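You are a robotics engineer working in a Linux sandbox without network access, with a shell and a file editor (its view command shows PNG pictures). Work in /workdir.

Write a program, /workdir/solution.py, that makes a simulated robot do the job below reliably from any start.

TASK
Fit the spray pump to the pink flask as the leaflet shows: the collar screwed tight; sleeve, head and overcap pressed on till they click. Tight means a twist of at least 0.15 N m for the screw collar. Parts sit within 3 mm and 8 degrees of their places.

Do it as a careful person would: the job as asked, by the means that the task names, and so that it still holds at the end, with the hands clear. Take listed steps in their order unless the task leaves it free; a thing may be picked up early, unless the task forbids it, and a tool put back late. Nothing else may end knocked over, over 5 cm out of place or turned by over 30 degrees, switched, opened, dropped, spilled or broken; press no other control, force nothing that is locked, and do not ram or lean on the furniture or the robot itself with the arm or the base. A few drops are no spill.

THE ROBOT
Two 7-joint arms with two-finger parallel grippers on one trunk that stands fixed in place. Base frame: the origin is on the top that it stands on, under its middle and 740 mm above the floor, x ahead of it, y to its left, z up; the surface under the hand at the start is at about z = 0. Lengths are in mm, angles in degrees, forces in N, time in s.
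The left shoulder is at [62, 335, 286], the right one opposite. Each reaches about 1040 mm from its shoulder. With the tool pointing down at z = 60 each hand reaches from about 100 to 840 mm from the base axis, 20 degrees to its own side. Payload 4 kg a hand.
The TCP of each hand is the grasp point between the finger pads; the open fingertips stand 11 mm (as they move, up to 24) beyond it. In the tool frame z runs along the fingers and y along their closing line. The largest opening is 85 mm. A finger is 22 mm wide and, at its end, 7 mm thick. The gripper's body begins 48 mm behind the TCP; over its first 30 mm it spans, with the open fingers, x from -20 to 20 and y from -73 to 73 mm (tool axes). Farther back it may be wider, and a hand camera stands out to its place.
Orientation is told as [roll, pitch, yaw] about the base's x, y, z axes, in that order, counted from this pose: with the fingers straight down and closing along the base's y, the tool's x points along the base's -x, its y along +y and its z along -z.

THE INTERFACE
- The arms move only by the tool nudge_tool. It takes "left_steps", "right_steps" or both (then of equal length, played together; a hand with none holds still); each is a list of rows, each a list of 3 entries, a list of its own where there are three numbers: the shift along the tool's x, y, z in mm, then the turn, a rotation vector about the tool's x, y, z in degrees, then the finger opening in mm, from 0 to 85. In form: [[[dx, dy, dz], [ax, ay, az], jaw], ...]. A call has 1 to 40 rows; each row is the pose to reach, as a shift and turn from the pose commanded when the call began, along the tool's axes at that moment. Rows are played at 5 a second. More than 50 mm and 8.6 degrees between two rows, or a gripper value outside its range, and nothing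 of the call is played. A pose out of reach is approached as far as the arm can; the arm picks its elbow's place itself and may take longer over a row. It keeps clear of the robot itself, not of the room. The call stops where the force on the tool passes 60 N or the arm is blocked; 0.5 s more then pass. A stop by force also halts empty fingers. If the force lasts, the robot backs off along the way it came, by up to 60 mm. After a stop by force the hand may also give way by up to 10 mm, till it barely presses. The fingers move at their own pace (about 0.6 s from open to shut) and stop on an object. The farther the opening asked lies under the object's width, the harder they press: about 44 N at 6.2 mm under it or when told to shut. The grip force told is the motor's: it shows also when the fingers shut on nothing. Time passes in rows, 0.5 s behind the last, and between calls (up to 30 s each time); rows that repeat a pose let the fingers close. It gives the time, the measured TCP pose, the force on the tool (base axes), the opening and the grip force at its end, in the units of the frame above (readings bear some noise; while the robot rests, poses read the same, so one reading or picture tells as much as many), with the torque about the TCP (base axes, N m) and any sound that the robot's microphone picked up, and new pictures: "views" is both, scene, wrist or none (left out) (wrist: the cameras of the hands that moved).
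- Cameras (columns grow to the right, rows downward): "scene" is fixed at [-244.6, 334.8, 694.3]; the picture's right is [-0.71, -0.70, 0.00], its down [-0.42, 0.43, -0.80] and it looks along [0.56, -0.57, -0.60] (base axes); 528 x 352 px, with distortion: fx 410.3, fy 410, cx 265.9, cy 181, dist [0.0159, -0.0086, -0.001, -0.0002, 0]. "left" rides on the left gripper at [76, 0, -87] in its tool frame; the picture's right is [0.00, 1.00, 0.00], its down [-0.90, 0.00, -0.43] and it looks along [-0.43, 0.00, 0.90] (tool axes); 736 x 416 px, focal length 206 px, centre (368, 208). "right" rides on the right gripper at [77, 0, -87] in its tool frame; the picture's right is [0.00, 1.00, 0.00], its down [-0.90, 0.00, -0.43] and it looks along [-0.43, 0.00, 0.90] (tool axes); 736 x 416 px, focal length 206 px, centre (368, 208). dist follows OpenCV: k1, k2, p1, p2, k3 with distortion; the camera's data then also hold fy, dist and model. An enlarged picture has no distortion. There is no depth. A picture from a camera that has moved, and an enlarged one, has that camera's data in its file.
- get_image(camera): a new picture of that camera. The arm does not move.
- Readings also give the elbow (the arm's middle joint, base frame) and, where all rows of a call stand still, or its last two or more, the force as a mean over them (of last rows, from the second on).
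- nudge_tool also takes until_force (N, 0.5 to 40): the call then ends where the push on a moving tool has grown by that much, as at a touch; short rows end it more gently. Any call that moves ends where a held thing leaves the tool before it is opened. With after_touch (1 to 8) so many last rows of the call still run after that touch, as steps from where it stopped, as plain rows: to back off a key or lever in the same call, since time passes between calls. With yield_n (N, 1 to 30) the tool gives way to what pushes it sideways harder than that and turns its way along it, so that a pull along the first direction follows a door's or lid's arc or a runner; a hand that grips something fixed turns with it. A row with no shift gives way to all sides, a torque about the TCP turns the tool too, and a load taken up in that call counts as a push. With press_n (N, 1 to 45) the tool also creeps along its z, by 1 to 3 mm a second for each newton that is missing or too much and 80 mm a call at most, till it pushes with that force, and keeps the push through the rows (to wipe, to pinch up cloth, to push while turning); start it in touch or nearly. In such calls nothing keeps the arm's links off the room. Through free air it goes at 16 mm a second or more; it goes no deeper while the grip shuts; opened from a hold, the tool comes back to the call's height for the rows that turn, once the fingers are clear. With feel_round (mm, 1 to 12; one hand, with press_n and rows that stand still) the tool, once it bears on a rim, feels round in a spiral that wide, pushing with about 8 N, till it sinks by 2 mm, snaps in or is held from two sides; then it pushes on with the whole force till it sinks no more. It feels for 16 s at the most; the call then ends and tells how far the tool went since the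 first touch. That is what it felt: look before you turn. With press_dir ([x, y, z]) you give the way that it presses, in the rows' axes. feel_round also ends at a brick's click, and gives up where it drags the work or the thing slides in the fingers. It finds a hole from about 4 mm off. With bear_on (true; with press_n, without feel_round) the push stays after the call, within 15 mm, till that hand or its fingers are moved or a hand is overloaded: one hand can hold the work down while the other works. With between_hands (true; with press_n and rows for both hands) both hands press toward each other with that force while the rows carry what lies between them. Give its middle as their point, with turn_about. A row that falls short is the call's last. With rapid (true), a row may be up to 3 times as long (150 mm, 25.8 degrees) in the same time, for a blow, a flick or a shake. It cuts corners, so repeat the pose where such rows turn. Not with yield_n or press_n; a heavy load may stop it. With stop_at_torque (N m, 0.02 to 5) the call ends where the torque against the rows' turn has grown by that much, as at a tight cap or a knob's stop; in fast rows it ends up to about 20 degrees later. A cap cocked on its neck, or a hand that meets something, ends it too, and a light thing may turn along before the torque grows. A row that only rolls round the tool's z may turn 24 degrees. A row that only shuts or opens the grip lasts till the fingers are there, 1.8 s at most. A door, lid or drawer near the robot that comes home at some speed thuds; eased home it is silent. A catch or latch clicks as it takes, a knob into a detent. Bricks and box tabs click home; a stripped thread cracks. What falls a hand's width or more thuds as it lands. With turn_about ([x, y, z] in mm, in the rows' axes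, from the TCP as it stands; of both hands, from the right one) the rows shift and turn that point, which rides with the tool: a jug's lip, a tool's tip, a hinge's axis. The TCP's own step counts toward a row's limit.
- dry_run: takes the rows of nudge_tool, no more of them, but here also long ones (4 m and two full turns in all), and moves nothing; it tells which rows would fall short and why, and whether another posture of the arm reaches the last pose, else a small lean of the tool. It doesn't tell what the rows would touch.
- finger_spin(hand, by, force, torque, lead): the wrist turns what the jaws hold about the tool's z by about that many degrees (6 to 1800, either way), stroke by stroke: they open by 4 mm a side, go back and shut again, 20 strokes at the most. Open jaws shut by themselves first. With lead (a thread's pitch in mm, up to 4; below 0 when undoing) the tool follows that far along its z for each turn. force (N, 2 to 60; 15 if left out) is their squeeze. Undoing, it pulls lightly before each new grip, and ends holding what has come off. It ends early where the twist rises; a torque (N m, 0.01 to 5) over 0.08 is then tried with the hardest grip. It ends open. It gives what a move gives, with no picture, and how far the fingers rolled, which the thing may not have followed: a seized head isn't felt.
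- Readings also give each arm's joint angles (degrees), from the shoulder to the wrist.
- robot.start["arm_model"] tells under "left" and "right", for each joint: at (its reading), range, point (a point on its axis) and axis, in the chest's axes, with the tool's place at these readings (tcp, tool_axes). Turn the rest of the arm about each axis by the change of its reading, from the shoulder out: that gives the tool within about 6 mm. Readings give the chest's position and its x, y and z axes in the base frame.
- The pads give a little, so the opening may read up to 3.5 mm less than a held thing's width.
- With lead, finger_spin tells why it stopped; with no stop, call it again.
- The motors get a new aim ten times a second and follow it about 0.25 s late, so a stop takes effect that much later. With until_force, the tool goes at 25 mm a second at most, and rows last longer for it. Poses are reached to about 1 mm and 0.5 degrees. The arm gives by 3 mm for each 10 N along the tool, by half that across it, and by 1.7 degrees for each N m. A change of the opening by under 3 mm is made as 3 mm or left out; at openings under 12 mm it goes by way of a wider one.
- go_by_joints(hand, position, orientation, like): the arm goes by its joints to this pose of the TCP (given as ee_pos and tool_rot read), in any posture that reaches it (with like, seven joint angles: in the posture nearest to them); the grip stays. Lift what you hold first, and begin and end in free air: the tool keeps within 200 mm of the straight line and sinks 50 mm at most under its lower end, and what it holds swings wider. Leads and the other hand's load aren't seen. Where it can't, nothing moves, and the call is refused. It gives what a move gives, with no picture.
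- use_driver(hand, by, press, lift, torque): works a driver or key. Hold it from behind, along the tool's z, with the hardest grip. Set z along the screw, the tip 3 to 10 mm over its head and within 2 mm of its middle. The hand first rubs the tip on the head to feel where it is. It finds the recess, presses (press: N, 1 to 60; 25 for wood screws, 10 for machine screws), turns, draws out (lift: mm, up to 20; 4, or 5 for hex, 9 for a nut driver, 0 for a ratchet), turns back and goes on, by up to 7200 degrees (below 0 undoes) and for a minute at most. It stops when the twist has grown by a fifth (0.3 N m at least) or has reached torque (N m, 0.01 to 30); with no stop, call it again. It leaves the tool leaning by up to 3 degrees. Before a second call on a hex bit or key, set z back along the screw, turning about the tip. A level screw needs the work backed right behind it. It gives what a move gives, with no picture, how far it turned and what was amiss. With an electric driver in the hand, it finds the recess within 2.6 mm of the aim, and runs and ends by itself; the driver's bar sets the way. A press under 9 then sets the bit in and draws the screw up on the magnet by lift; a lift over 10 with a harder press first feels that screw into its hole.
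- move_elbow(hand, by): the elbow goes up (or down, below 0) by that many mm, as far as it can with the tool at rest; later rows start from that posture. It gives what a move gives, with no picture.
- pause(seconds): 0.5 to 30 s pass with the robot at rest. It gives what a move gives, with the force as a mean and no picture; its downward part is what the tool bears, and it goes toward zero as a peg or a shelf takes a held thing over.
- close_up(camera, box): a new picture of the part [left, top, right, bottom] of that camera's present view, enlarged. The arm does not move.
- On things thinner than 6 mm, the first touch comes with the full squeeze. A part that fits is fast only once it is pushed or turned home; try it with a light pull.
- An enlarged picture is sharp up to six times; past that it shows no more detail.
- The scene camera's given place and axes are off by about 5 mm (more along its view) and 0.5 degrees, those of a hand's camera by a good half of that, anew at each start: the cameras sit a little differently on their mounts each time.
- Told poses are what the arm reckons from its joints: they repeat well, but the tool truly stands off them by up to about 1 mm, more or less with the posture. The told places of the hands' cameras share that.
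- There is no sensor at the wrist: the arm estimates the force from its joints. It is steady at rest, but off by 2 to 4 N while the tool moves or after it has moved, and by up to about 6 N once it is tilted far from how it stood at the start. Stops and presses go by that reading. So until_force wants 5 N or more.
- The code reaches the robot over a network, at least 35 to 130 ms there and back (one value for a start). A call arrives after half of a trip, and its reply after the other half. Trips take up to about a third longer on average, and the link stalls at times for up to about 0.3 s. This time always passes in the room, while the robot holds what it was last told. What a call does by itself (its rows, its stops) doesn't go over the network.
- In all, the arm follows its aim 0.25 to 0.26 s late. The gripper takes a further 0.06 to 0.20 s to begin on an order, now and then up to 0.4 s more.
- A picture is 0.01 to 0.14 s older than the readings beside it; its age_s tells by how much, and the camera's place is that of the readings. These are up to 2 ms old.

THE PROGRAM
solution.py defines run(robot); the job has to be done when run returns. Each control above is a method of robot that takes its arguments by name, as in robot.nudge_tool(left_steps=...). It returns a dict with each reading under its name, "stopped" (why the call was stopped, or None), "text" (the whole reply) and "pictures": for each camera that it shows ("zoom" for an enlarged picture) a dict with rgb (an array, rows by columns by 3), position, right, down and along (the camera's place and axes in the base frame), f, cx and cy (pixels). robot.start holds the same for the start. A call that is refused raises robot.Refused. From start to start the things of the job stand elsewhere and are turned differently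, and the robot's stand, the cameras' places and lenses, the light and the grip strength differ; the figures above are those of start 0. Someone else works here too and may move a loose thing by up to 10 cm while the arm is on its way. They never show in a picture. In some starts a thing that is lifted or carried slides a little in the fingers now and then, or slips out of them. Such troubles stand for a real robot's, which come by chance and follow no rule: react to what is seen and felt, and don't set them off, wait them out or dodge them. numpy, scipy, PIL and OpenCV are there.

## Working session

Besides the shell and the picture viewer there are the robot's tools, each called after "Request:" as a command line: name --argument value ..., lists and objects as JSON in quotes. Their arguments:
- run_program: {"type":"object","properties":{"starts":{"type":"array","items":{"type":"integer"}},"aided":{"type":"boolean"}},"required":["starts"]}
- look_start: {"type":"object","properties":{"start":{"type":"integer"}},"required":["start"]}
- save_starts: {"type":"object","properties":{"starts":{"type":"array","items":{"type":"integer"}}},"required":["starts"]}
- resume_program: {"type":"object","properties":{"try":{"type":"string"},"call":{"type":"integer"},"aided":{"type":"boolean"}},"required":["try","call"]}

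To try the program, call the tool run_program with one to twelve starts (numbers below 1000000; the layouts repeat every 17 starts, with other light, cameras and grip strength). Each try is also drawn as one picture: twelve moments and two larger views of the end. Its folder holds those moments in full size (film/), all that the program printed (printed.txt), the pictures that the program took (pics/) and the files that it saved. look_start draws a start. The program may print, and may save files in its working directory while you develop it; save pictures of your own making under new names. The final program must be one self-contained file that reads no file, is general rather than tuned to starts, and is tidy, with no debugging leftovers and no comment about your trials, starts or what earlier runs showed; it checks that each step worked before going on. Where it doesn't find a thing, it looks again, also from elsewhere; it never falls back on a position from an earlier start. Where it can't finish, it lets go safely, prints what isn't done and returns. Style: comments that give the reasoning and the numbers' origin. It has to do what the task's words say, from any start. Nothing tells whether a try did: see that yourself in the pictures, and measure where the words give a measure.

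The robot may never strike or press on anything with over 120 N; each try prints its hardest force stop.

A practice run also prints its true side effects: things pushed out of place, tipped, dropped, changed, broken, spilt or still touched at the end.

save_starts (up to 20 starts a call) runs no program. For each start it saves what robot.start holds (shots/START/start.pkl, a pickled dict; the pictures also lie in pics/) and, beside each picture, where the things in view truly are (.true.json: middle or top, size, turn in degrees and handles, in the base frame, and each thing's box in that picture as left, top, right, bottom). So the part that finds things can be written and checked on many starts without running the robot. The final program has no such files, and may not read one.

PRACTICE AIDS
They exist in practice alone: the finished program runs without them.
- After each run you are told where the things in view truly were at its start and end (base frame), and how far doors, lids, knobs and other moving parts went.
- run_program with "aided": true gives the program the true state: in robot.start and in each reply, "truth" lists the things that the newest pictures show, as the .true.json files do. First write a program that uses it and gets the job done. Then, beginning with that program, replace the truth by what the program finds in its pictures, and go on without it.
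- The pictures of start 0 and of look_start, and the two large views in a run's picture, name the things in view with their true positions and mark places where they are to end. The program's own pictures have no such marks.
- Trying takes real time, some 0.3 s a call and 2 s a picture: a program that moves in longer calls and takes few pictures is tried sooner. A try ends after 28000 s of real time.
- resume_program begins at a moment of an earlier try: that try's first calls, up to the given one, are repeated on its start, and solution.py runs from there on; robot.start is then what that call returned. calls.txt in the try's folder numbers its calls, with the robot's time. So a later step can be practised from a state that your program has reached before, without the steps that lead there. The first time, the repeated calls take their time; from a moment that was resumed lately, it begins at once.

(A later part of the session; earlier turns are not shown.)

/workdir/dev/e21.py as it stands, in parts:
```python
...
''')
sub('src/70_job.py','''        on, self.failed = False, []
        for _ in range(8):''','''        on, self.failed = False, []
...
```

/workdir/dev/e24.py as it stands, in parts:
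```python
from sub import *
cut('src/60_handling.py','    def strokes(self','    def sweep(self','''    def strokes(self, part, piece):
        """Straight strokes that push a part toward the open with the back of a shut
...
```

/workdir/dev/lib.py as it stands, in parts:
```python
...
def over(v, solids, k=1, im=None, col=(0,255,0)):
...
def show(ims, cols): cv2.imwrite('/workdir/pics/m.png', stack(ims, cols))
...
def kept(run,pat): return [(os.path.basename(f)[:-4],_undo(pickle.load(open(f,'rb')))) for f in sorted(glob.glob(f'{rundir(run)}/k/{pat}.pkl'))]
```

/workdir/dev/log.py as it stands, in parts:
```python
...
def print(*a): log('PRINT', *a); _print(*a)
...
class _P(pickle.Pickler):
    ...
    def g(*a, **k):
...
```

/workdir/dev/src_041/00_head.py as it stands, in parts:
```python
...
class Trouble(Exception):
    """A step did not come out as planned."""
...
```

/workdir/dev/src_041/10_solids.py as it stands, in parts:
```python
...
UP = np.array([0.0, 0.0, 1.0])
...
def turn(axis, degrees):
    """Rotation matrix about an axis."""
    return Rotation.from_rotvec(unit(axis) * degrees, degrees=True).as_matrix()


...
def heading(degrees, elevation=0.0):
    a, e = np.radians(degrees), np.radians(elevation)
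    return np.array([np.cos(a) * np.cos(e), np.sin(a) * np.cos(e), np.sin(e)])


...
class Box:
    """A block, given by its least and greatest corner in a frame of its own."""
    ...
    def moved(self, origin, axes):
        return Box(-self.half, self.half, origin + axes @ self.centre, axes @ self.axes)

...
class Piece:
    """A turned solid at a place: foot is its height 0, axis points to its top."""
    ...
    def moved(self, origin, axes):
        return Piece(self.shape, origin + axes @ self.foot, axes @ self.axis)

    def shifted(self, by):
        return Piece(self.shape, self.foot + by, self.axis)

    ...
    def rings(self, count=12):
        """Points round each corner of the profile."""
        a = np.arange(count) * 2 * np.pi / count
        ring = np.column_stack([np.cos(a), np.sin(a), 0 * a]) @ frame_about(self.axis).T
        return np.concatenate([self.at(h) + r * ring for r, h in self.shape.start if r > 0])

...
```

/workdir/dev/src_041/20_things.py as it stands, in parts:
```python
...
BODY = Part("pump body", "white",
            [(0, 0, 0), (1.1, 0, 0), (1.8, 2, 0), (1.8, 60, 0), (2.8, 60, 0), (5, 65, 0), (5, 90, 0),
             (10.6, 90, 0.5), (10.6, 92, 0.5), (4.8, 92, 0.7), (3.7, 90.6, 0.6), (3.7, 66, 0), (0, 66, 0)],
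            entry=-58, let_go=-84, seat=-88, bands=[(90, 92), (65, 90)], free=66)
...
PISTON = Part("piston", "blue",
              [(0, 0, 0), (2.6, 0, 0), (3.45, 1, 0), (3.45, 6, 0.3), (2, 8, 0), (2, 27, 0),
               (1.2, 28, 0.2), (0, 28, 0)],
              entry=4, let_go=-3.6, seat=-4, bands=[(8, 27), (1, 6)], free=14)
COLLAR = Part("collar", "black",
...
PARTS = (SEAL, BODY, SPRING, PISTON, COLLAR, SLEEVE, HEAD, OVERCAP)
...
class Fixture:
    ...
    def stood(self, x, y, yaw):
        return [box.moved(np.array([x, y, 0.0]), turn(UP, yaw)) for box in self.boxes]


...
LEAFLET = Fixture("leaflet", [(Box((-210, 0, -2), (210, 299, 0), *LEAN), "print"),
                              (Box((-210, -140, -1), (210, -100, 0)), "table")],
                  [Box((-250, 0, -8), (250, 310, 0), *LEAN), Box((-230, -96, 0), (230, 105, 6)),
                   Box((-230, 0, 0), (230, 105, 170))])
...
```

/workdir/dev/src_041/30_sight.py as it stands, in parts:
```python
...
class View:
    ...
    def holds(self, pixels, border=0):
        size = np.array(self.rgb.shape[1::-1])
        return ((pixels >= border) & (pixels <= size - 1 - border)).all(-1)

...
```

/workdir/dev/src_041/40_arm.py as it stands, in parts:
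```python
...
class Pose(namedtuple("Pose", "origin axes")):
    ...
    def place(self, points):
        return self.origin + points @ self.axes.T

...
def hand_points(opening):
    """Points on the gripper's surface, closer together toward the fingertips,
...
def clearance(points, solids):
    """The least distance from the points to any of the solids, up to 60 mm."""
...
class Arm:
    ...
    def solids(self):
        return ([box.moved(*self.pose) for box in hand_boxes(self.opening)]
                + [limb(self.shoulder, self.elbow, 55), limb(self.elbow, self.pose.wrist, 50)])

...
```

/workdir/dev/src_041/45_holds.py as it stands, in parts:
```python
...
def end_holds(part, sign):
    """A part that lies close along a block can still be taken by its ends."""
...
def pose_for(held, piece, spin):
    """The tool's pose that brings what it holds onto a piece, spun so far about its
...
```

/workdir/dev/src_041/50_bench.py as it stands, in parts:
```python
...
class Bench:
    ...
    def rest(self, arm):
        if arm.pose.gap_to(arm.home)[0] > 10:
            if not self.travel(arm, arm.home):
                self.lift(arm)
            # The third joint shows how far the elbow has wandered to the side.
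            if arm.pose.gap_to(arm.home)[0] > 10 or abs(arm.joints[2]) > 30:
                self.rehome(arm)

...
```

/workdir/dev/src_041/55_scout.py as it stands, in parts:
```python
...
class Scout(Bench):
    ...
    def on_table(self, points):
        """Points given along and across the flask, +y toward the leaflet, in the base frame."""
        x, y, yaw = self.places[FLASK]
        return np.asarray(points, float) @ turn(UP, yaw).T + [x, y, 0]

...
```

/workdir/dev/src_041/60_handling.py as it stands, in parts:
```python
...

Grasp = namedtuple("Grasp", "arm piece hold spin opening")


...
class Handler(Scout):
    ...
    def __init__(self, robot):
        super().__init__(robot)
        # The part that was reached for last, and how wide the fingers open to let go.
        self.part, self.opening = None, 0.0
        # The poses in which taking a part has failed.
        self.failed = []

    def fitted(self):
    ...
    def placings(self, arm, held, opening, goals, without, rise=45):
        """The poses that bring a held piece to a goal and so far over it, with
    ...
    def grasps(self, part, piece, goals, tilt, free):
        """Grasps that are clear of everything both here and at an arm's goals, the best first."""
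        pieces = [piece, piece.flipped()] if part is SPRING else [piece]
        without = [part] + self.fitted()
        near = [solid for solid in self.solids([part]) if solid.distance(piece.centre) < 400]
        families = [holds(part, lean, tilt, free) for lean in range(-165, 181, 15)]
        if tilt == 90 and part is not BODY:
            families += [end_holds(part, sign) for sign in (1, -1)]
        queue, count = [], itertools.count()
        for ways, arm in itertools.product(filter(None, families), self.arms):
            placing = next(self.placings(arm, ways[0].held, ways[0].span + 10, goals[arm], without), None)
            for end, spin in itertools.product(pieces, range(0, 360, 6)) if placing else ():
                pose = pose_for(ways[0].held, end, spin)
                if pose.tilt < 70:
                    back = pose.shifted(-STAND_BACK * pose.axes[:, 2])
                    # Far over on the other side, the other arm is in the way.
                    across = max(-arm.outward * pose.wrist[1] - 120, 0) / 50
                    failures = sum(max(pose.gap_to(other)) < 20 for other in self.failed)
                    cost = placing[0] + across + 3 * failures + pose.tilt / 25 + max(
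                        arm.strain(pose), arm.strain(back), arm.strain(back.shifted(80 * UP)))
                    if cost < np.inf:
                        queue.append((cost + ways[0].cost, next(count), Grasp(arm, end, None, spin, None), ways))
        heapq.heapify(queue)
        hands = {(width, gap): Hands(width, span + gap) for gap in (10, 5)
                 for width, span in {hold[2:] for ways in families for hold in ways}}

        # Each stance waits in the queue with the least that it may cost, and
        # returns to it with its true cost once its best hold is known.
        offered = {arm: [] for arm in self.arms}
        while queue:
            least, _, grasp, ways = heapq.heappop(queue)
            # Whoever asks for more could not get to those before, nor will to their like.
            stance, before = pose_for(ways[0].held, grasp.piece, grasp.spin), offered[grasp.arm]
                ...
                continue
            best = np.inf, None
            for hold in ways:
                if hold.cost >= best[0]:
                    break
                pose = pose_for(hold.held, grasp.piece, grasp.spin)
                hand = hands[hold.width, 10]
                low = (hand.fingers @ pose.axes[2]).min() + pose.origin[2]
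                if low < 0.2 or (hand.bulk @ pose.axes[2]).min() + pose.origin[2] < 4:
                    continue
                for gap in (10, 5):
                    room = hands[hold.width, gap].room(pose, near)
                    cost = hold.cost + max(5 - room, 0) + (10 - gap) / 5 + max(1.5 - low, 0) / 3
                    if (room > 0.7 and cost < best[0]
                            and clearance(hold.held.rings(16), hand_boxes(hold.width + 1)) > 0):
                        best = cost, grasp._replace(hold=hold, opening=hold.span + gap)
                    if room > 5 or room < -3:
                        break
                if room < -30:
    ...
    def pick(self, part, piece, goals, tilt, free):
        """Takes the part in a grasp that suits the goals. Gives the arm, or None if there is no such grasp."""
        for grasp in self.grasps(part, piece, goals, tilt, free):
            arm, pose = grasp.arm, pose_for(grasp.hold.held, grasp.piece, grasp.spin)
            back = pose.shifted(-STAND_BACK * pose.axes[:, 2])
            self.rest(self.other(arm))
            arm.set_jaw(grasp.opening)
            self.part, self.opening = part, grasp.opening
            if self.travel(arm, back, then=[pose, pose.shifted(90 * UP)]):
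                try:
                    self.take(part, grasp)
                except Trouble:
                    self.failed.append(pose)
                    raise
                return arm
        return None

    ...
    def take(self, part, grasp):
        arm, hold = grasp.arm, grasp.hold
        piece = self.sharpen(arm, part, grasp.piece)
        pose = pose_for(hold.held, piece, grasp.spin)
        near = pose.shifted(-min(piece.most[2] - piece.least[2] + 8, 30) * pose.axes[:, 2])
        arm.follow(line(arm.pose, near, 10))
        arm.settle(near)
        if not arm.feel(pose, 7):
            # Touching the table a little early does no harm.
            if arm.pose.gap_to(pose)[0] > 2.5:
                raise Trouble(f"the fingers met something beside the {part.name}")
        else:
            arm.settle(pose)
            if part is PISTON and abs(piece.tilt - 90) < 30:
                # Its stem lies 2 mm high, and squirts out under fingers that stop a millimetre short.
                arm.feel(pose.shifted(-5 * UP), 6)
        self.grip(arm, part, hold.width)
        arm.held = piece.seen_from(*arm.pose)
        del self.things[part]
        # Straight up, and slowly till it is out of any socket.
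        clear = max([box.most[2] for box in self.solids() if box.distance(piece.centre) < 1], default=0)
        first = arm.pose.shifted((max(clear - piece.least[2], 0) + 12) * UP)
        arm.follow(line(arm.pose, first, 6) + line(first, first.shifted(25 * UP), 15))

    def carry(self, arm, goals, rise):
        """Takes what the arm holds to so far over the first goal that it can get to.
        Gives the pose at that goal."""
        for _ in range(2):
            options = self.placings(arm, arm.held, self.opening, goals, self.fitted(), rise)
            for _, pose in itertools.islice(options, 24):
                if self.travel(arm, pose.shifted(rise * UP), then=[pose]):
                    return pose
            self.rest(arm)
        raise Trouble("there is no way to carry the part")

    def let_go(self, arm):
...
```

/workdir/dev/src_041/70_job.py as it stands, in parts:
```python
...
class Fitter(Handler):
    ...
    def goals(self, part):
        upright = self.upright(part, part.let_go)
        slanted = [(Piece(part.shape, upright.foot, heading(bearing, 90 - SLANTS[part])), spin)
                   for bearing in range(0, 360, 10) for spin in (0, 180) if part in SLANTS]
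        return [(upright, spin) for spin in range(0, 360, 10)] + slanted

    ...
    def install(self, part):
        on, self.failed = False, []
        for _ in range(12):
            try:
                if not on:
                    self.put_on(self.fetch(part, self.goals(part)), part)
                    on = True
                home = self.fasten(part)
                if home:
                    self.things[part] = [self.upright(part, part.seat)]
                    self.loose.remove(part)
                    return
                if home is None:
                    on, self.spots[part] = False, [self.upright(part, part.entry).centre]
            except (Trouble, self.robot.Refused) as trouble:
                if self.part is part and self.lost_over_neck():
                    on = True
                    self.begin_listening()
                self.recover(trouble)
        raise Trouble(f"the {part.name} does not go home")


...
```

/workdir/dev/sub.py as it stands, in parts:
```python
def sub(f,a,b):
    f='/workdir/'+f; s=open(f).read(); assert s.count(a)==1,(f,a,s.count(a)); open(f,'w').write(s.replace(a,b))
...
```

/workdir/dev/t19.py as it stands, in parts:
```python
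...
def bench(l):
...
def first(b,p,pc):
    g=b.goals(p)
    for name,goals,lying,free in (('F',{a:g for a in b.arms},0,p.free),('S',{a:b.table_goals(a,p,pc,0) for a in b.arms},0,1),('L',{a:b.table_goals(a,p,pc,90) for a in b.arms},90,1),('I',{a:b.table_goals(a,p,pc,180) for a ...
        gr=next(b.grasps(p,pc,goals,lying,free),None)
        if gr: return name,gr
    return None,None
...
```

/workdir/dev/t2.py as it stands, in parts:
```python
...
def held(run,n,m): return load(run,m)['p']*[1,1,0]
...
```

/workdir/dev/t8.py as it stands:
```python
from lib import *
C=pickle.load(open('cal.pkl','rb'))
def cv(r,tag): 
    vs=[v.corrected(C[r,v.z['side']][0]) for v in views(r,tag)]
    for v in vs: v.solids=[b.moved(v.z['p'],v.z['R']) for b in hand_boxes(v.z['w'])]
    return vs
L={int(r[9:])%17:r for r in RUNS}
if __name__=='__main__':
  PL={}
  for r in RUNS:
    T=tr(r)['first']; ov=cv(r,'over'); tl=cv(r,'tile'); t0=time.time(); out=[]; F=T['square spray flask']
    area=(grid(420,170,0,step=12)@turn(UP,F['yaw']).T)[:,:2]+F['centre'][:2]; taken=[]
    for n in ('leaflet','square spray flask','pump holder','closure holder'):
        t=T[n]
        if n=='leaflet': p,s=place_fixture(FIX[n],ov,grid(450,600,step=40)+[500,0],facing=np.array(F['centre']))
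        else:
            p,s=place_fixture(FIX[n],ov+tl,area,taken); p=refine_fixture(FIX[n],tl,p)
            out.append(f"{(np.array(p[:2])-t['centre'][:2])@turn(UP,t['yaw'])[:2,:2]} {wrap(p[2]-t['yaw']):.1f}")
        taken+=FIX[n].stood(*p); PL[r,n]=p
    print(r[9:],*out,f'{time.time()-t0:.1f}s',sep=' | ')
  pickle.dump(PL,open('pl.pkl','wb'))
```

```bash
cd /workdir/dev; grep -E "TRIAL.*(flat|back)" ../runs/043_start*/log.txt | wc -l; cat > e25.py <<'E'
from sub import sub
F='src/60_handling.py'
sub(F, '''Grasp = namedtuple("Grasp", "arm piece hold spin opening")
''', '''# Grasps of one kind hold a part alike, with the same arm and for the same purpose.
Grasp = namedtuple("Grasp", "arm piece kind spin hold opening", defaults=(None, None))


def low_stem(part, piece):
    """A lying piston's stem has its middle only 2 to 3 mm high. It squirts out
    from under the fingers unless they stand upright and on the table."""
    return part is PISTON and abs(piece.tilt - 90) < 10
''')
sub(F, '''        # The part that was reached for last, and how wide the fingers open to let go.
        self.part, self.opening = None, 0.0
        # The poses in which taking a part has failed.
        self.failed = []
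''', '''        # The part that was reached for last, the kind of grasp, and how wide the fingers open to let go.
        self.part, self.kind, self.opening = None, None, 0.0
        # The poses in which taking a part has failed, and the kinds of grasp that led nowhere.
        self.failed, self.dead_ends = [], set()
''')
sub(F, '''        families = [holds(part, lean, tilt, free) for lean in range(-165, 181, 15)]
        if tilt == 90 and part is not BODY:
            families += [end_holds(part, sign) for sign in (1, -1)]
        queue, count = [], itertools.count()
        for ways, arm in itertools.product(filter(None, families), self.arms):
            placing = next(self.placings(arm, ways[0].held, ways[0].span + 10, goals[arm], without), None)
''', '''        leans = [*range(-165, 181, 15)] + [round(piece.tilt), -round(piece.tilt)] * low_stem(part, piece)
        families = {lean: holds(part, lean, tilt, free) for lean in leans}
        if tilt == 90 and part is not BODY:
            families.update({("ends", sign): end_holds(part, sign) for sign in (1, -1)})
        queue, count = [], itertools.count()
        for (family, ways), arm in itertools.product(families.items(), self.arms):
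            kind = part, arm, tilt, free, family
            if not ways or kind in self.dead_ends:
                continue
            placing = next(self.placings(arm, ways[0].held, ways[0].span + 10, goals[arm], without), None)
''')
sub(F, "Grasp(arm, end, None, spin, None)", "Grasp(arm, end, kind, spin)")
sub(F, "for ways in families for hold in ways}}", "for ways in families.values() for hold in ways}}")
sub(F, '''                if low < 0.2 or (hand.bulk @ pose.axes[2]).min() + pose.origin[2] < 4:
                    continue
''', '''                if (low < 0.2 or (hand.bulk @ pose.axes[2]).min() + pose.origin[2] < 4
                        or low_stem(part, piece) and hold.width < 5 and pose.tilt > 1):
                    continue
''')
sub(F, "            self.part, self.opening = part, grasp.opening\n", "            self.part, self.kind, self.opening = part, grasp.kind, grasp.opening\n")
sub(F, '''            if part is PISTON and abs(piece.tilt - 90) < 30:
                # Its stem lies 2 mm high, and squirts out under fingers that stop a millimetre short.
                arm.feel''', '''            if low_stem(part, piece):
                arm.feel''')
sub(F, '''            self.rest(arm)
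        raise Trouble("there is no way to carry the part")''', '''            self.rest(arm)
        self.dead_ends.add(self.kind)
        raise Trouble("there is no way to carry the part")''')
sub('src/70_job.py', "        on, self.failed = False, []\n", "        on, self.failed, self.dead_ends = False, [], set()\n")
E
python3 e25.py; cd ..; dev/build.sh; cat dev/t19.py dev/t63.py dev/t64.py dev/lib.py
```

```text
17
2370 solution.py
from t8 import *
PL=pickle.load(open('pl.pkl','rb')); RR=pickle.load(open('rec.pkl','rb'))
class R:
    def __init__(s,l): s.start=pickle.load(open(f'/workdir/shots/{l}/start.pkl','rb'))
def bench(l):
    r=L[l]; T=tr(r)['first']; b=Fitter(R(l))
    for n,f in FIX.items(): b.stand(f,np.array(T[n]['centre'][:2]+[T[n]['yaw']]))
    b.stand(WALLS,b.places[FLASK]); b.rim=np.append(b.places[FLASK][:2],RIM); b.things[NECK]=[Piece(NECK,b.rim)]
    P={}
    for n,p in NAMES.items():
        pc=Piece(p.shape,*RR[r][n]); t=tr(r)['last'][n]
        if l==7 and p is SLEEVE: pc=Piece(p.shape,T[n]['centre'][:2]+[0.])
        else: pc=pc.shifted(np.array(t['centre'])-pc.at(p.shape.high/2) if (l,p)!=(6,HEAD) else 0)
        z=pc.rings(24)[:,2].min(); lv=np.array([0,8,12,16]); pc=pc.shifted(UP*(lv-z)[np.argmin(abs(lv-z))])
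        P[p]=pc; b.things[p]=[pc]
    return b,P
def first(b,p,pc):
    g=b.goals(p)
    for name,goals,lying,free in (('F',{a:g for a in b.arms},0,p.free),('S',{a:b.table_goals(a,p,pc,0) for a in b.arms},0,1),('L',{a:b.table_goals(a,p,pc,90) for a in b.arms},90,1),('I',{a:b.table_goals(a,p,pc,180) for a in b.arms},180,1))[::1 if p.shape.squat else 2]:
        gr=next(b.grasps(p,pc,goals,lying,free),None)
        if gr: return name,gr
    return None,None
def job(l):
    b,P=bench(l); out=[]
    for p in PARTS:
        t0=time.time(); name,g=first(b,p,P[p])
        if g:
            pose=pose_for(g.hold.held,g.piece,g.spin); h=g.hold.held; lean=np.degrees(np.arctan2(h.axis[0],-h.axis[2]))
            room=Hands(g.hold.width,g.opening).room(pose,b.solids([p])); low=pose.place(hand_points(g.hold.width))[:,2].min()
            if l==1 or name!='F' or abs(lean)>1 or room<5 or g.hold.cost>1 or pose.tilt>2: out.append(f"{p.name} {name}{g.arm.side[0]} a{lean:.0f} t{pose.tilt:.0f} c{g.hold.cost:.1f} x{h.centre[0]:.1f} room{room:.1f} low{low:.1f} {time.time()-t0:.0f}s")
        else: out.append(p.name+f' NONE {time.time()-t0:.0f}s')
        b.loose.remove(p); b.things[p]=[Piece(p.shape,b.rim+p.seat*UP)]
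    return l,out
if __name__=='__main__':
    from multiprocessing import Pool
    with Pool(2) as Q:
        for l,out in Q.imap(job,range(17)): print(l,*out,sep=' | ')
import sys
from t19 import *
def job(a):
    seed,pi=a; rng=np.random.default_rng(seed); p=PARTS[pi]; l=int(rng.integers(17)); b,P=bench(l)
    for q in PARTS[:pi]: b.loose.remove(q); b.things[q]=[Piece(q.shape,b.rim+q.seat*UP)]
    fix=[x for f in (FLASK,*HOLDERS) for x in b.things.get(f,[])]
    while 1:
        o=b.on_table([rng.uniform(-300,300),rng.uniform(-100,100),0])
        el={SEAL:30,BODY:6,PISTON:-3.5}.get(p,0)
        pc=Piece(p.shape,o,heading(rng.uniform(0,360),el)); pc=pc.shifted(-UP*pc.rings(24)[:,2].min())
        pts=np.concatenate([pc.rings(16),[pc.at(h) for h in np.linspace(0,p.shape.high,9)]])
        c=clearance(pts,fix)
        if 0.2<c<6 and clearance(pts,b.solids([p]))>0.2: break
    b.things[p]=[pc]; t0=time.time(); S=sorted(b.strokes(p,pc),key=lambda s:s[0]); t0=time.time()-t0
    n,g=("S%d"%min(len(S),1),None) if len(sys.argv)>3 else first(b,p,pc)
    if len(sys.argv)>3: print(p.name,l,round(c,1),len(S),S and (round(S[0][0],1),S[0][1].side,S[0][3].round(),round(S[0][2].tilt)),round(t0),flush=True)
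    return p.name,l,n or 'NONE',round(c,1),pc.foot.round(1),pc.axis.round(2),{q.name:round(clearance(pts,b.things[q])) for q in b.things if q is not p and hasattr(q,'name') and clearance(pts,b.things[q])<30}
if __name__=='__main__':
    from multiprocessing import Pool
    import collections; C=collections.Counter()
    with Pool(2) as Q:
        for r in Q.imap(job,[(s*8+int(c),int(c)) for c in sys.argv[1] for s in range(int(sys.argv[2]))]):
            C[r[0],r[2]]+=1
            if r[2]=='NONE': print(*r,flush=True)
    print(sorted(C.items()))
from t19 import *
def case(l,p,side,held,opening,start):
    b,P=bench(l)
    for q in PARTS[:PARTS.index(p)]: b.loose.remove(q); b.things[q]=[Piece(q.shape,b.rim+q.seat*UP)]
    del b.things[p]
    for a in b.arms: a.pose=a.home; a.elbow=a.posture(a.home)[0]
    arm=b.arms[side]; arm.held=held; arm.jaw=arm.opening=opening-10
    rise=max(piece.most[2] for piece in b.stack())+15-RIM-p.let_go
    print(l,p.name,'rise',rise,'at45',len(list(b.placings(arm,held,opening,b.goals(p),b.fitted()))))
    for c,pose in list(b.placings(arm,held,opening,b.goals(p),b.fitted(),rise))[:8]:
        out=[]
        for s in (start,arm.home):
            arm.pose=s; goal=pose.shifted(rise*UP); r=arm.route(goal,b.around(arm))
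            out.append(r and len(r)); 
        why=[(h,arm.arc(arm.over(arm.pose,h),arm.over(goal,h)) is not None) for h in (goal.origin[2],400,490)]
        print('  ',round(c,1),pose.origin,round(pose.tilt),round(azimuth(pose.axes[:,2])),'xz%.1f'%pose.axes[2,0],np.round(arm.posture(pose)[1:]),out,why)
case(11,HEAD,0,Piece(HEAD.shape,[-13,0,19.8],[1,0,0]),23,Pose(np.array([454,410.8,63]),turn(UP,20+180)@DOWN))
case(2,BODY,1,Piece(BODY.shape,[92,0,19.2],[-1,0,0]),31,Pose(np.array([421.4,100.5,66.2]),turn(UP,60+180)@DOWN))
import glob, pickle, sys, json, os, time
for f in sorted(glob.glob('/workdir/src/*.py')): exec(compile(open(f).read(), f, 'exec'))
np.set_printoptions(precision=2, suppress=True)
def rundir(run): return run if run.startswith('/') else glob.glob(f'/workdir/runs/{run}')[-1]
def views(run, tag='*'):
    out=[]
    for f in sorted(glob.glob(f'{rundir(run)}/z/*_{tag}.pkl')):
        z=pickle.load(open(f,'rb')); v=View(z['rgb'],z['eye'],z['axes'],z['focal'],z['centre']); v.z=z; t=table_tint(v.rgb); v.table=t if t is not None else np.array([-.35,-.03,4.84]); v.n=int(os.path.basename(f)[:3]); out.append(v)
    return out
def tr(run): return json.load(open(f'{rundir(run)}/truth.json'))
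def bgr(v, k=1, g=0.8):
    im=(255*(np.clip(v.rgb[..., ::-1],0,255)/255.)**g).astype('u1').copy()
    return im if k==1 else cv2.resize(im,None,fx=k,fy=k,interpolation=cv2.INTER_CUBIC if k>1 else cv2.INTER_AREA)
def over(v, solids, k=1, im=None, col=(0,255,0)):
    im=bgr(v,k) if im is None else im
    P=lambda p: tuple(int(x) for x in np.rint(((v.project(p)+.5)*k-.5)*8).clip(-1e5,1e5))
    for s in solids:
        if isinstance(s,Box):
            c=s.corners()
            for i in range(8):
                for b in (1,2,4):
                    if not i&b and min((c[[i,i|b]]-v.eye)@v.axes[:,2])>10: cv2.line(im,P(c[i]),P(c[i|b]),col,1,cv2.LINE_AA,3)
        else:
            t=Trace(v,s,max(0.8,4/v.scale(s.centre)/k))
            for p in t.points: cv2.circle(im,P(p),5,col,-1,cv2.LINE_AA,3)
    return im
def crop(v, im, p, size, k=1):
    c=(v.project(p)+.5)*k; size=(size,size) if np.isscalar(size) else size
    return cv2.getRectSubPix(im,size,(float(c[0]),float(c[1])))
def label(im,t): cv2.putText(im,str(t),(2,12),0,.42,(0,255,255),1,cv2.LINE_AA); return im
def stack(ims, cols):
    H=max(i.shape[0] for i in ims); W=max(i.shape[1] for i in ims)
    ims=[cv2.copyMakeBorder(i,0,H-i.shape[0],0,W-i.shape[1],0) for i in ims]
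    while len(ims)%cols: ims.append(ims[0]*0)
    return np.vstack([np.hstack(ims[i:i+cols]) for i in range(0,len(ims),cols)])
def show(ims, cols): cv2.imwrite('/workdir/pics/m.png', stack(ims, cols))
FIX={'leaflet':LEAFLET,'square spray flask':FLASK,'pump holder':PUMP_HOLDER,'closure holder':CLOSURE_HOLDER}
def world(T):
    out=[]
    for n,m in FIX.items():
        if n in T: out+=m.stood(*T[n]['centre'][:2],T[n]['yaw'])
    return out
RUNS=sorted((os.path.basename(d) for d in glob.glob('/workdir/runs/01[56]_start*')), key=lambda r:int(r.split('start')[1]))
NAMES=dict(zip(['neck seal','pump body','pump spring','pump piston','screw collar','collar sleeve','spray head','spray overcap'],PARTS))
def _undo(x):
    if isinstance(x,dict) and '_cls' in x:
        o=object.__new__(globals()[x['_cls']]); o.__dict__.update({k:_undo(v) for k,v in x.items() if k!='_cls'}); (x['_cls']=='View') and o.__dict__.setdefault('veil',None); return o
    if isinstance(x,list): return [_undo(y) for y in x]
    if isinstance(x,str): return {p.name:p for p in PARTS}.get(x,x)
    return x
def kept(run,pat): return [(os.path.basename(f)[:-4],_undo(pickle.load(open(f,'rb')))) for f in sorted(glob.glob(f'{rundir(run)}/k/{pat}.pkl'))]
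```

```bash
cd /workdir/dev; cat > t65.py <<'E'
from t19 import *
def job(seed):
    rng=np.random.default_rng(seed); p=PISTON; l=seed%17; b,P=bench(l)
    for q in PARTS[:3]: b.loose.remove(q); b.things[q]=[Piece(q.shape,b.rim+q.seat*UP)]
    while 1:
        o=b.on_table([rng.uniform(-250,250),rng.uniform(-130,100),0])
        pc=Piece(p.shape,o,heading(rng.uniform(0,360),-3.7+rng.normal()*.7)); pc=pc.shifted(-UP*pc.rings(24)[:,2].min())
        if clearance(pc.rings(16),b.solids([p]))>8: break
    b.things[p]=[pc]; n,g=first(b,p,pc)
    if not g: return l,None
    pose=pose_for(g.hold.held,g.piece,g.spin)
    return l,n,g.arm.side,g.kind[-1],g.hold.held.foot.round(1),g.hold.width,round(pose.tilt,1),round(pose.place(hand_points(4))[:,2].min(),1),round(clearance(pc.rings(16),b.solids([p])))
if __name__=='__main__':
    from multiprocessing import Pool
    with Pool(2) as Q:
        for r in Q.imap(job,range(34)): print(*r,flush=True)
E
export OMP_NUM_THREADS=1; time python3 t65.py
```

```text
0 F left -94 [27.2  0.  21.1] 4.0 0.4 0.9 16
1 F right 95 [-27.7   0.   20.6] 4.0 0.4 0.7 51
2 F right -95 [27.7  0.  20.6] 4.0 0.4 0.7 12
3 F left -94 [27.2  0.  21.1] 4.0 0.1 0.8 38
4 F left 94 [-27.2   0.   21.1] 4.0 0.4 0.9 9
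5 F right -95 [27.7  0.  20.6] 4.0 0.4 0.7 60
6 F right -94 [27.2  0.  21.1] 4.0 0.5 0.8 38
7 F right 93 [-26.7   0.   21.6] 4.0 0.2 1.3 42
8 F left -94 [27.2  0.  21.1] 4.0 0.1 0.8 60
9 F right -94 [27.2  0.  21.1] 4.0 0.5 0.9 36
10 F left 94 [-27.2   0.   21.1] 4.0 0.5 0.9 37
11 F right -94 [27.2  0.  21.1] 4.0 0.1 0.8 53
12 F left -93 [26.7  0.  21.6] 4.0 0.2 1.1 46
13 L right -105 [ 8.4  0.  21.5] 6.9 11.3 1.6 30
14 F left -96 [29.4  0.  19.9] 4.0 0.3 0.6 13
15 F left -94 [27.2  0.  21.1] 4.0 0.4 0.8 24
16 L left 93 [-17.7   0.   21.2] 4.0 0.1 0.8 26
0 F left -95 [27.7  0.  20.6] 4.0 0.4 0.7 54
1 F right 93 [-26.7   0.   21.6] 4.0 0.0 1.2 11
2 F left -94 [27.2  0.  21.1] 4.0 0.1 0.8 43
3 F right 93 [-26.7   0.   21.6] 4.0 0.5 1.0 33
4 F left -94 [27.2  0.  21.1] 4.0 0.5 0.8 35
5 F right 94 [-27.2   0.   21.1] 4.0 0.1 0.8 42
6 L left -90 [ 1.1  0.  21.8] 6.9 5.3 1.5 21
7 L right -90 [ 1.1  0.  21.8] 6.9 3.8 1.0 12
8 F right 95 [-27.7   0.   20.6] 4.0 0.3 0.7 60
9 L left 93 [-4.9  0.  21.9] 6.9 0.4 1.5 14
10 F right 93 [-26.7   0.   21.6] 4.0 0.1 1.2 10
11 L right -105 [ 8.4  0.  21.5] 6.9 10.9 1.6 9
12 F right -94 [27.2  0.  21.1] 4.0 0.3 0.9 48
13 F right 94 [-27.2   0.   21.1] 4.0 0.2 0.8 9
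14 F left -94 [27.2  0.  21.1] 4.0 0.4 0.8 60
15 F right -93 [26.7  0.  21.6] 4.0 0.4 1.0 20
16 F right -93 [26.7  0.  21.6] 4.0 0.4 1.0 24
real	1m31.678s
user	2m53.928s
sys	0m0.485s
```

```bash
cd /workdir/dev; cat > t66.py <<'E'
from t19 import *
for free in (14,12,11,10):
    for lean in (0,15,-15,30,94,-94,90):
        h=holds(PISTON,lean,0,free)
        print(free,lean,[(round(x.cost,2),x.held.foot.round(1).tolist()) for x in h[:2]])
E
python3 t66.py
```

```text
14 0 [(np.float64(0.02), [0.0, 0.0, 38.2]), (np.float64(0.06), [0.0, 0.0, 39.3])]
14 15 [(np.float64(0.9), [-5.9, 0.0, 39.1]), (np.float64(0.93), [-7.0, 0.0, 38.8])]
14 -15 [(np.float64(0.9), [5.9, 0.0, 39.1]), (np.float64(0.93), [7.0, 0.0, 38.8])]
14 30 [(np.float64(0.99), [-13.1, 0.0, 37.5]), (np.float64(1.04), [-14.1, 0.0, 36.9])]
14 94 [(np.float64(1.25), [-26.5, 0.0, 10.6]), (np.float64(1.3), [-26.4, 0.0, 9.5])]
14 -94 [(np.float64(1.25), [26.5, 0.0, 10.6]), (np.float64(1.3), [26.4, 0.0, 9.5])]
14 90 [(np.float64(1.02), [-25.0, 0.0, 17.2]), (np.float64(1.03), [-25.0, 0.0, 16.0])]
12 0 [(np.float64(0.0), [0.0, 0.0, 38.5]), (np.float64(0.04), [0.0, 0.0, 37.3])]
12 15 [(np.float64(0.81), [-5.4, 0.0, 37.2]), (np.float64(0.85), [-5.7, 0.0, 38.3])]
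12 -15 [(np.float64(0.81), [5.4, 0.0, 37.2]), (np.float64(0.85), [5.7, 0.0, 38.3])]
12 30 [(np.float64(0.85), [-11.0, 0.0, 36.3]), (np.float64(0.9), [-12.1, 0.0, 35.7])]
12 94 [(np.float64(1.01), [-24.8, 0.0, 15.4]), (np.float64(1.03), [-24.7, 0.0, 14.3])]
12 -94 [(np.float64(1.01), [24.8, 0.0, 15.4]), (np.float64(1.03), [24.9, 0.0, 16.6])]
12 90 [(np.float64(0.96), [-23.0, 0.0, 17.2]), (np.float64(0.97), [-23.0, 0.0, 16.0])]
11 0 [(np.float64(0.01), [0.0, 0.0, 38.7]), (np.float64(0.03), [0.0, 0.0, 37.5])]
11 15 [(np.float64(0.82), [-5.4, 0.0, 37.3]), (np.float64(0.84), [-5.1, 0.0, 36.2])]
11 -15 [(np.float64(0.82), [5.4, 0.0, 37.3]), (np.float64(0.84), [5.1, 0.0, 36.2])]
11 30 [(np.float64(0.82), [-10.5, 0.0, 35.4]), (np.float64(0.86), [-11.1, 0.0, 36.5])]
11 94 [(np.float64(0.98), [-23.8, 0.0, 15.5]), (np.float64(1.0), [-23.7, 0.0, 14.3])]
11 -94 [(np.float64(0.98), [23.8, 0.0, 15.5]), (np.float64(1.0), [23.9, 0.0, 16.7])]
11 90 [(np.float64(0.93), [-22.0, 0.0, 17.2]), (np.float64(0.95), [-22.0, 0.0, 16.0])]
10 0 [(np.float64(0.02), [0.0, 0.0, 37.7]), (np.float64(0.04), [0.0, 0.0, 38.9])]
10 15 [(np.float64(0.81), [-5.5, 0.0, 37.5]), (np.float64(0.83), [-5.1, 0.0, 36.4])]
10 -15 [(np.float64(0.81), [5.5, 0.0, 37.5]), (np.float64(0.83), [5.1, 0.0, 36.4])]
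10 30 [(np.float64(0.82), [-10.0, 0.0, 34.6]), (np.float64(0.83), [-10.6, 0.0, 35.6])]
10 94 [(np.float64(0.95), [-22.8, 0.0, 15.6]), (np.float64(0.97), [-22.7, 0.0, 14.4])]
10 -94 [(np.float64(0.95), [22.8, 0.0, 15.6]), (np.float64(0.97), [22.7, 0.0, 14.4])]
10 90 [(np.float64(0.9), [-21.0, 0.0, 17.2]), (np.float64(0.92), [-21.0, 0.0, 16.0])]
```

```bash
cd /workdir/dev; sed -i 's/bands=\[(8, 27), (1, 6)\], free=14)/bands=[(8, 27), (1, 6)], free=12)/' ../src/20_things.py; grep -n "free=12" ../src/20_things.py; cat > t67.py <<'E'
from lib import *
TRUE={1:([499.82,120.03,278.32],[508,131,-82]),14:([553.59,149.46,271.28],[556,148,-88]),4:([541.44,106.76,265.82],[546,104,-95]),5:([544.39,-109.58,273.08],[547,-122,-87]),7:([562.06,-253.04,176.09],[587,-255,176]),9:([558.1,-37.05,277.3],[562,-12,-83])}
def tiles(s): return kept(f'042_start{s}','*tiles')[0][1][0]
if __name__=='__main__':
    s=int(sys.argv[1]); T=tiles(s); print(len(T))
    show([over(v,LEAFLET.stood(*TRUE[s][1])[:1]+[Box((-210,-96.5,0),(210,96.5,0.1)).moved(np.array([*TRUE[s][1][:2],0.]),turn(UP,TRUE[s][1][2]))],0.7) for v in T],3)
E
python3 t67.py 1
```

```text
35:              entry=4, let_go=-3.6, seat=-4, bands=[(8, 27), (1, 6)], free=12)
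8
```

View /workdir/pics/m.png

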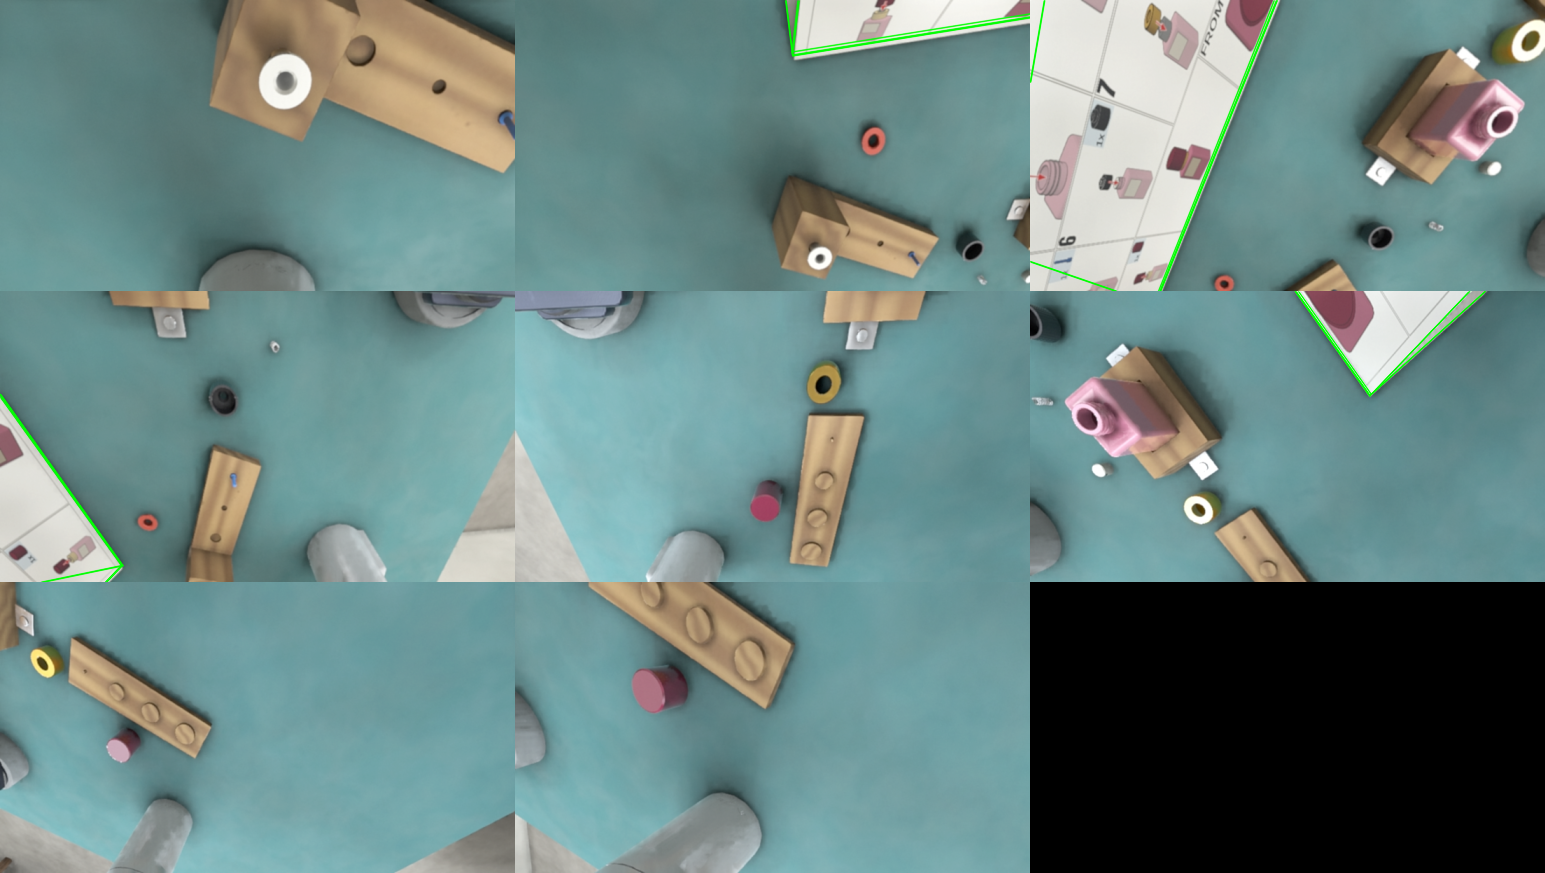

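```bash
cd /workdir/dev; ls ../runs/015_start1/z 2>/dev/null | head -40 | tr '\n' ' '; ls -d ../runs/01[56]_start* | tr '\n' ' '; ls ../runs/042_start1/k | head; ls -d ../runs/0[234]*_start*/pics | wc -l; sed -n 1,75p ../src/10_solids.py; grep -n "def \|^class " ../src/30_sight.py ../src/37_parts.py
```

```text
../runs/015_start17 ../runs/015_start18 ../runs/015_start19 ../runs/015_start21 ../runs/015_start22 ../runs/015_start23 ../runs/015_start24 ../runs/015_start25 ../runs/015_start26 ../runs/015_start27 ../runs/015_start28 ../runs/015_start29 ../runs/016_start20 ../runs/016_start30 ../runs/016_start31 ../runs/016_start32 ../runs/016_start33 0080_tiles.pkl
0088_seen_piston.pkl
0116_seen_piston.pkl
0147_seen_piston.pkl
0179_seen_piston.pkl
0211_seen_piston.pkl
0238_seen_piston.pkl
0268_seen_piston.pkl
tiles
111


# ---------------------------------------------------------------------------
# Solids
# ---------------------------------------------------------------------------

UP = np.array([0.0, 0.0, 1.0])


def unit(v):
    v = np.asarray(v, float)
    return v / (np.linalg.norm(v, axis=-1, keepdims=True) + 1e-12)


def turn(axis, degrees):
    """Rotation matrix about an axis."""
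    return Rotation.from_rotvec(unit(axis) * degrees, degrees=True).as_matrix()


def angle(a, b):
    return float(np.degrees(np.arccos(np.clip(unit(a) @ unit(b), -1, 1))))


def heading(degrees, elevation=0.0):
    a, e = np.radians(degrees), np.radians(elevation)
    return np.array([np.cos(a) * np.cos(e), np.sin(a) * np.cos(e), np.sin(e)])


def azimuth(v):
    return float(np.degrees(np.arctan2(v[1], v[0])))


def wrap(degrees):
    return (degrees + 180.0) % 360.0 - 180.0


def swing(a, b):
    """The least rotation that takes direction a to direction b."""
    n = np.cross(a, b)
    if np.linalg.norm(n) < 1e-9:
        n = frame_about(a)[:, 0]
    return turn(n, angle(a, b))


def frame_about(z):
    """Some right-handed frame (columns) whose third axis is z."""
    x = unit(np.cross(UP if abs(z[2]) < 0.9 else [0.0, 1.0, 0.0], z))
    return np.column_stack([x, np.cross(z, x), z])


class Box:
    """A block, given by its least and greatest corner in a frame of its own."""

    def __init__(self, low, high, origin=(0, 0, 0), axes=np.eye(3)):
        low, high = np.array(low, float), np.array(high, float)
        self.axes = axes
        self.half = np.abs(high - low) / 2
        self.centre = np.asarray(origin, float) + axes @ (low + high) / 2
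        extent = np.abs(axes) @ self.half
        self.least, self.most = self.centre - extent, self.centre + extent
        self.size = 2 * np.linalg.norm(self.half)

    def moved(self, origin, axes):
        return Box(-self.half, self.half, origin + axes @ self.centre, axes @ self.axes)

    def carry(self, points, other):
        """Where points on it go when it takes the other's place."""
        return other.centre + (points - self.centre) @ self.axes @ other.axes.T

    def corners(self):
        signs = np.array(list(itertools.product((-1, 1), repeat=3)))
        return self.centre + (signs * self.half) @ self.axes.T

    def surface(self, spacing):
        counts = np.ceil(2 * self.half / spacing).astype(int) + 1
../src/30_sight.py:11:class View:
../src/30_sight.py:14:    def __init__(self, rgb, eye, axes, focal, centre, solids=()):
../src/30_sight.py:20:    def of(picture):
../src/30_sight.py:26:    def but(self, **changes):
../src/30_sight.py:31:    def corrected(self, error):
../src/30_sight.py:36:    def behind(self, solids):
../src/30_sight.py:39:    def repainted(self, rgb):
../src/30_sight.py:42:    def veiled(self, point):
../src/30_sight.py:47:    def project(self, points):
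../src/30_sight.py:51:    def ray(self, pixel):
../src/30_sight.py:54:    def on_level(self, pixel, z):
../src/30_sight.py:58:    def scale(self, point):
../src/30_sight.py:62:    def holds(self, pixels, border=0):
../src/30_sight.py:66:    def hidden(self, points):
../src/30_sight.py:74:    def shrunk(self, by):
../src/30_sight.py:84:    def edge_field(self):
../src/30_sight.py:104:    def blank(self, solids, point):
../src/30_sight.py:112:class Trace:
../src/30_sight.py:115:    def __init__(self, view, piece, spacing):
../src/30_sight.py:129:    def response(self, offsets):
../src/30_sight.py:135:    def misses(self, reach):
../src/30_sight.py:144:    def shift_scores(self, reach):
../src/30_sight.py:155:def at_scale(view, piece, millimetres):
../src/30_sight.py:160:def spacing_for(piece):
../src/30_sight.py:164:def scores(views, piece, shifts, coarse=0.35, slack=0.0):
../src/30_sight.py:183:def search(views, piece, shifts, coarse=0.35):
../src/30_sight.py:189:def refine(scene, spread, start=None, reaches=(0.9, 0.6, 0.4, 0.3, 0.3)):
../src/30_sight.py:221:def support(views, piece):
../src/30_sight.py:235:def nudged(piece, x, axes=np.eye(3)):
../src/30_sight.py:245:def grid(*spans, step):
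../src/37_parts.py:3:def blobs(view, part, wood):
../src/37_parts.py:36:def sightings(views, parts, wood, within):
../src/37_parts.py:54:def for_fitting(part, view, point):
../src/37_parts.py:64:def settled(views, piece, tips):
../src/37_parts.py:78:def recognise(part, views, point, levels):
../src/37_parts.py:85:    def answer(piece, tips):
../src/37_parts.py:92:    def answers(axes, tips):
../src/37_parts.py:110:def colour_share(part, views, piece):
../src/37_parts.py:122:def slid(views, held, axes):
../src/37_parts.py:129:    def best(start, *moves):
../src/37_parts.py:145:def fit_in_hand(views, held, tool, stack):
../src/37_parts.py:153:    def showing(view, piece, pieces):
../src/37_parts.py:166:    def scene(x):
../src/37_parts.py:183:def nozzle_in(view, piece):
```

```bash
cd /workdir/dev; cat ../runs/042_start1/pics/007_zoom.json; echo; sed -n 245,250p ../src/30_sight.py; sed -n 18,30p ../src/30_sight.py; grep -h survey ../runs/041_start*/log.txt | head -3 | cut -c1-200; ls -d ../runs/0[234]*_start*/log.txt | cut -d/ -f3 | cut -d_ -f1 | uniq -c | tr '\n' ' '
```

```text
{"position": [535.2, 349.8, 486.9], "right": [-0.002, -1.0, 0.0], "down": [-0.902, 0.0017, 0.4319], "along": [-0.4319, 0.0008, -0.902], "f": 205.5, "cx": 368.0, "cy": 208.0, "age_s": 0.043}
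def grid(*spans, step):
    ranges = [np.linspace(-span, span, 2 * int(span / step) + 1) * (span >= step) for span in spans]
    return np.stack(np.meshgrid(*ranges), -1).reshape(-1, len(spans))

    @staticmethod
    def of(picture):
        axes = np.column_stack([picture[name] for name in ("right", "down", "along")])
        # The camera's data count from the picture's corner, arrays from a pixel's middle.
        return View(np.asarray(picture["rgb"]), np.array(picture["position"], float), axes,
                    picture["f"], (picture["cx"] - 0.5, picture["cy"] - 0.5))

    def but(self, **changes):
        view = copy.copy(self)
        view.__dict__.update(changes)
        return view

  113 [79] survey [4] -> None flask[ 298.91 -100.43  270.11] walls[ 298.01 -103.26  268.73] leaflet[565.53 -60.71 271.98] pump holder[309.8  133.15 277.7 ] closure holder[ 288.55 -320.78   89.96]
  314 [226] survey -> None flask[ 299.7  -100.97  269.81] walls[ 298.01 -103.26  268.73] leaflet[565.53 -60.71 271.98] pump holder[310.02 132.68 277.94] closure holder[ 289.65 -320.14  269.69]
  469 [308] survey -> None flask[ 298.79 -100.27  270.25] walls[ 298.01 -103.26  268.73] leaflet[565.53 -60.71 271.98] pump holder[310.24 132.55 277.47] closure holder[ 290.18 -320.23  270.18]
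      1 020       1 021       1 022       1 023       1 024       1 025      10 027      12 028      12 029       4 030      12 035       1 036      12 037      12 038       4 039       4 040      12 041       6 042       4 043 
```

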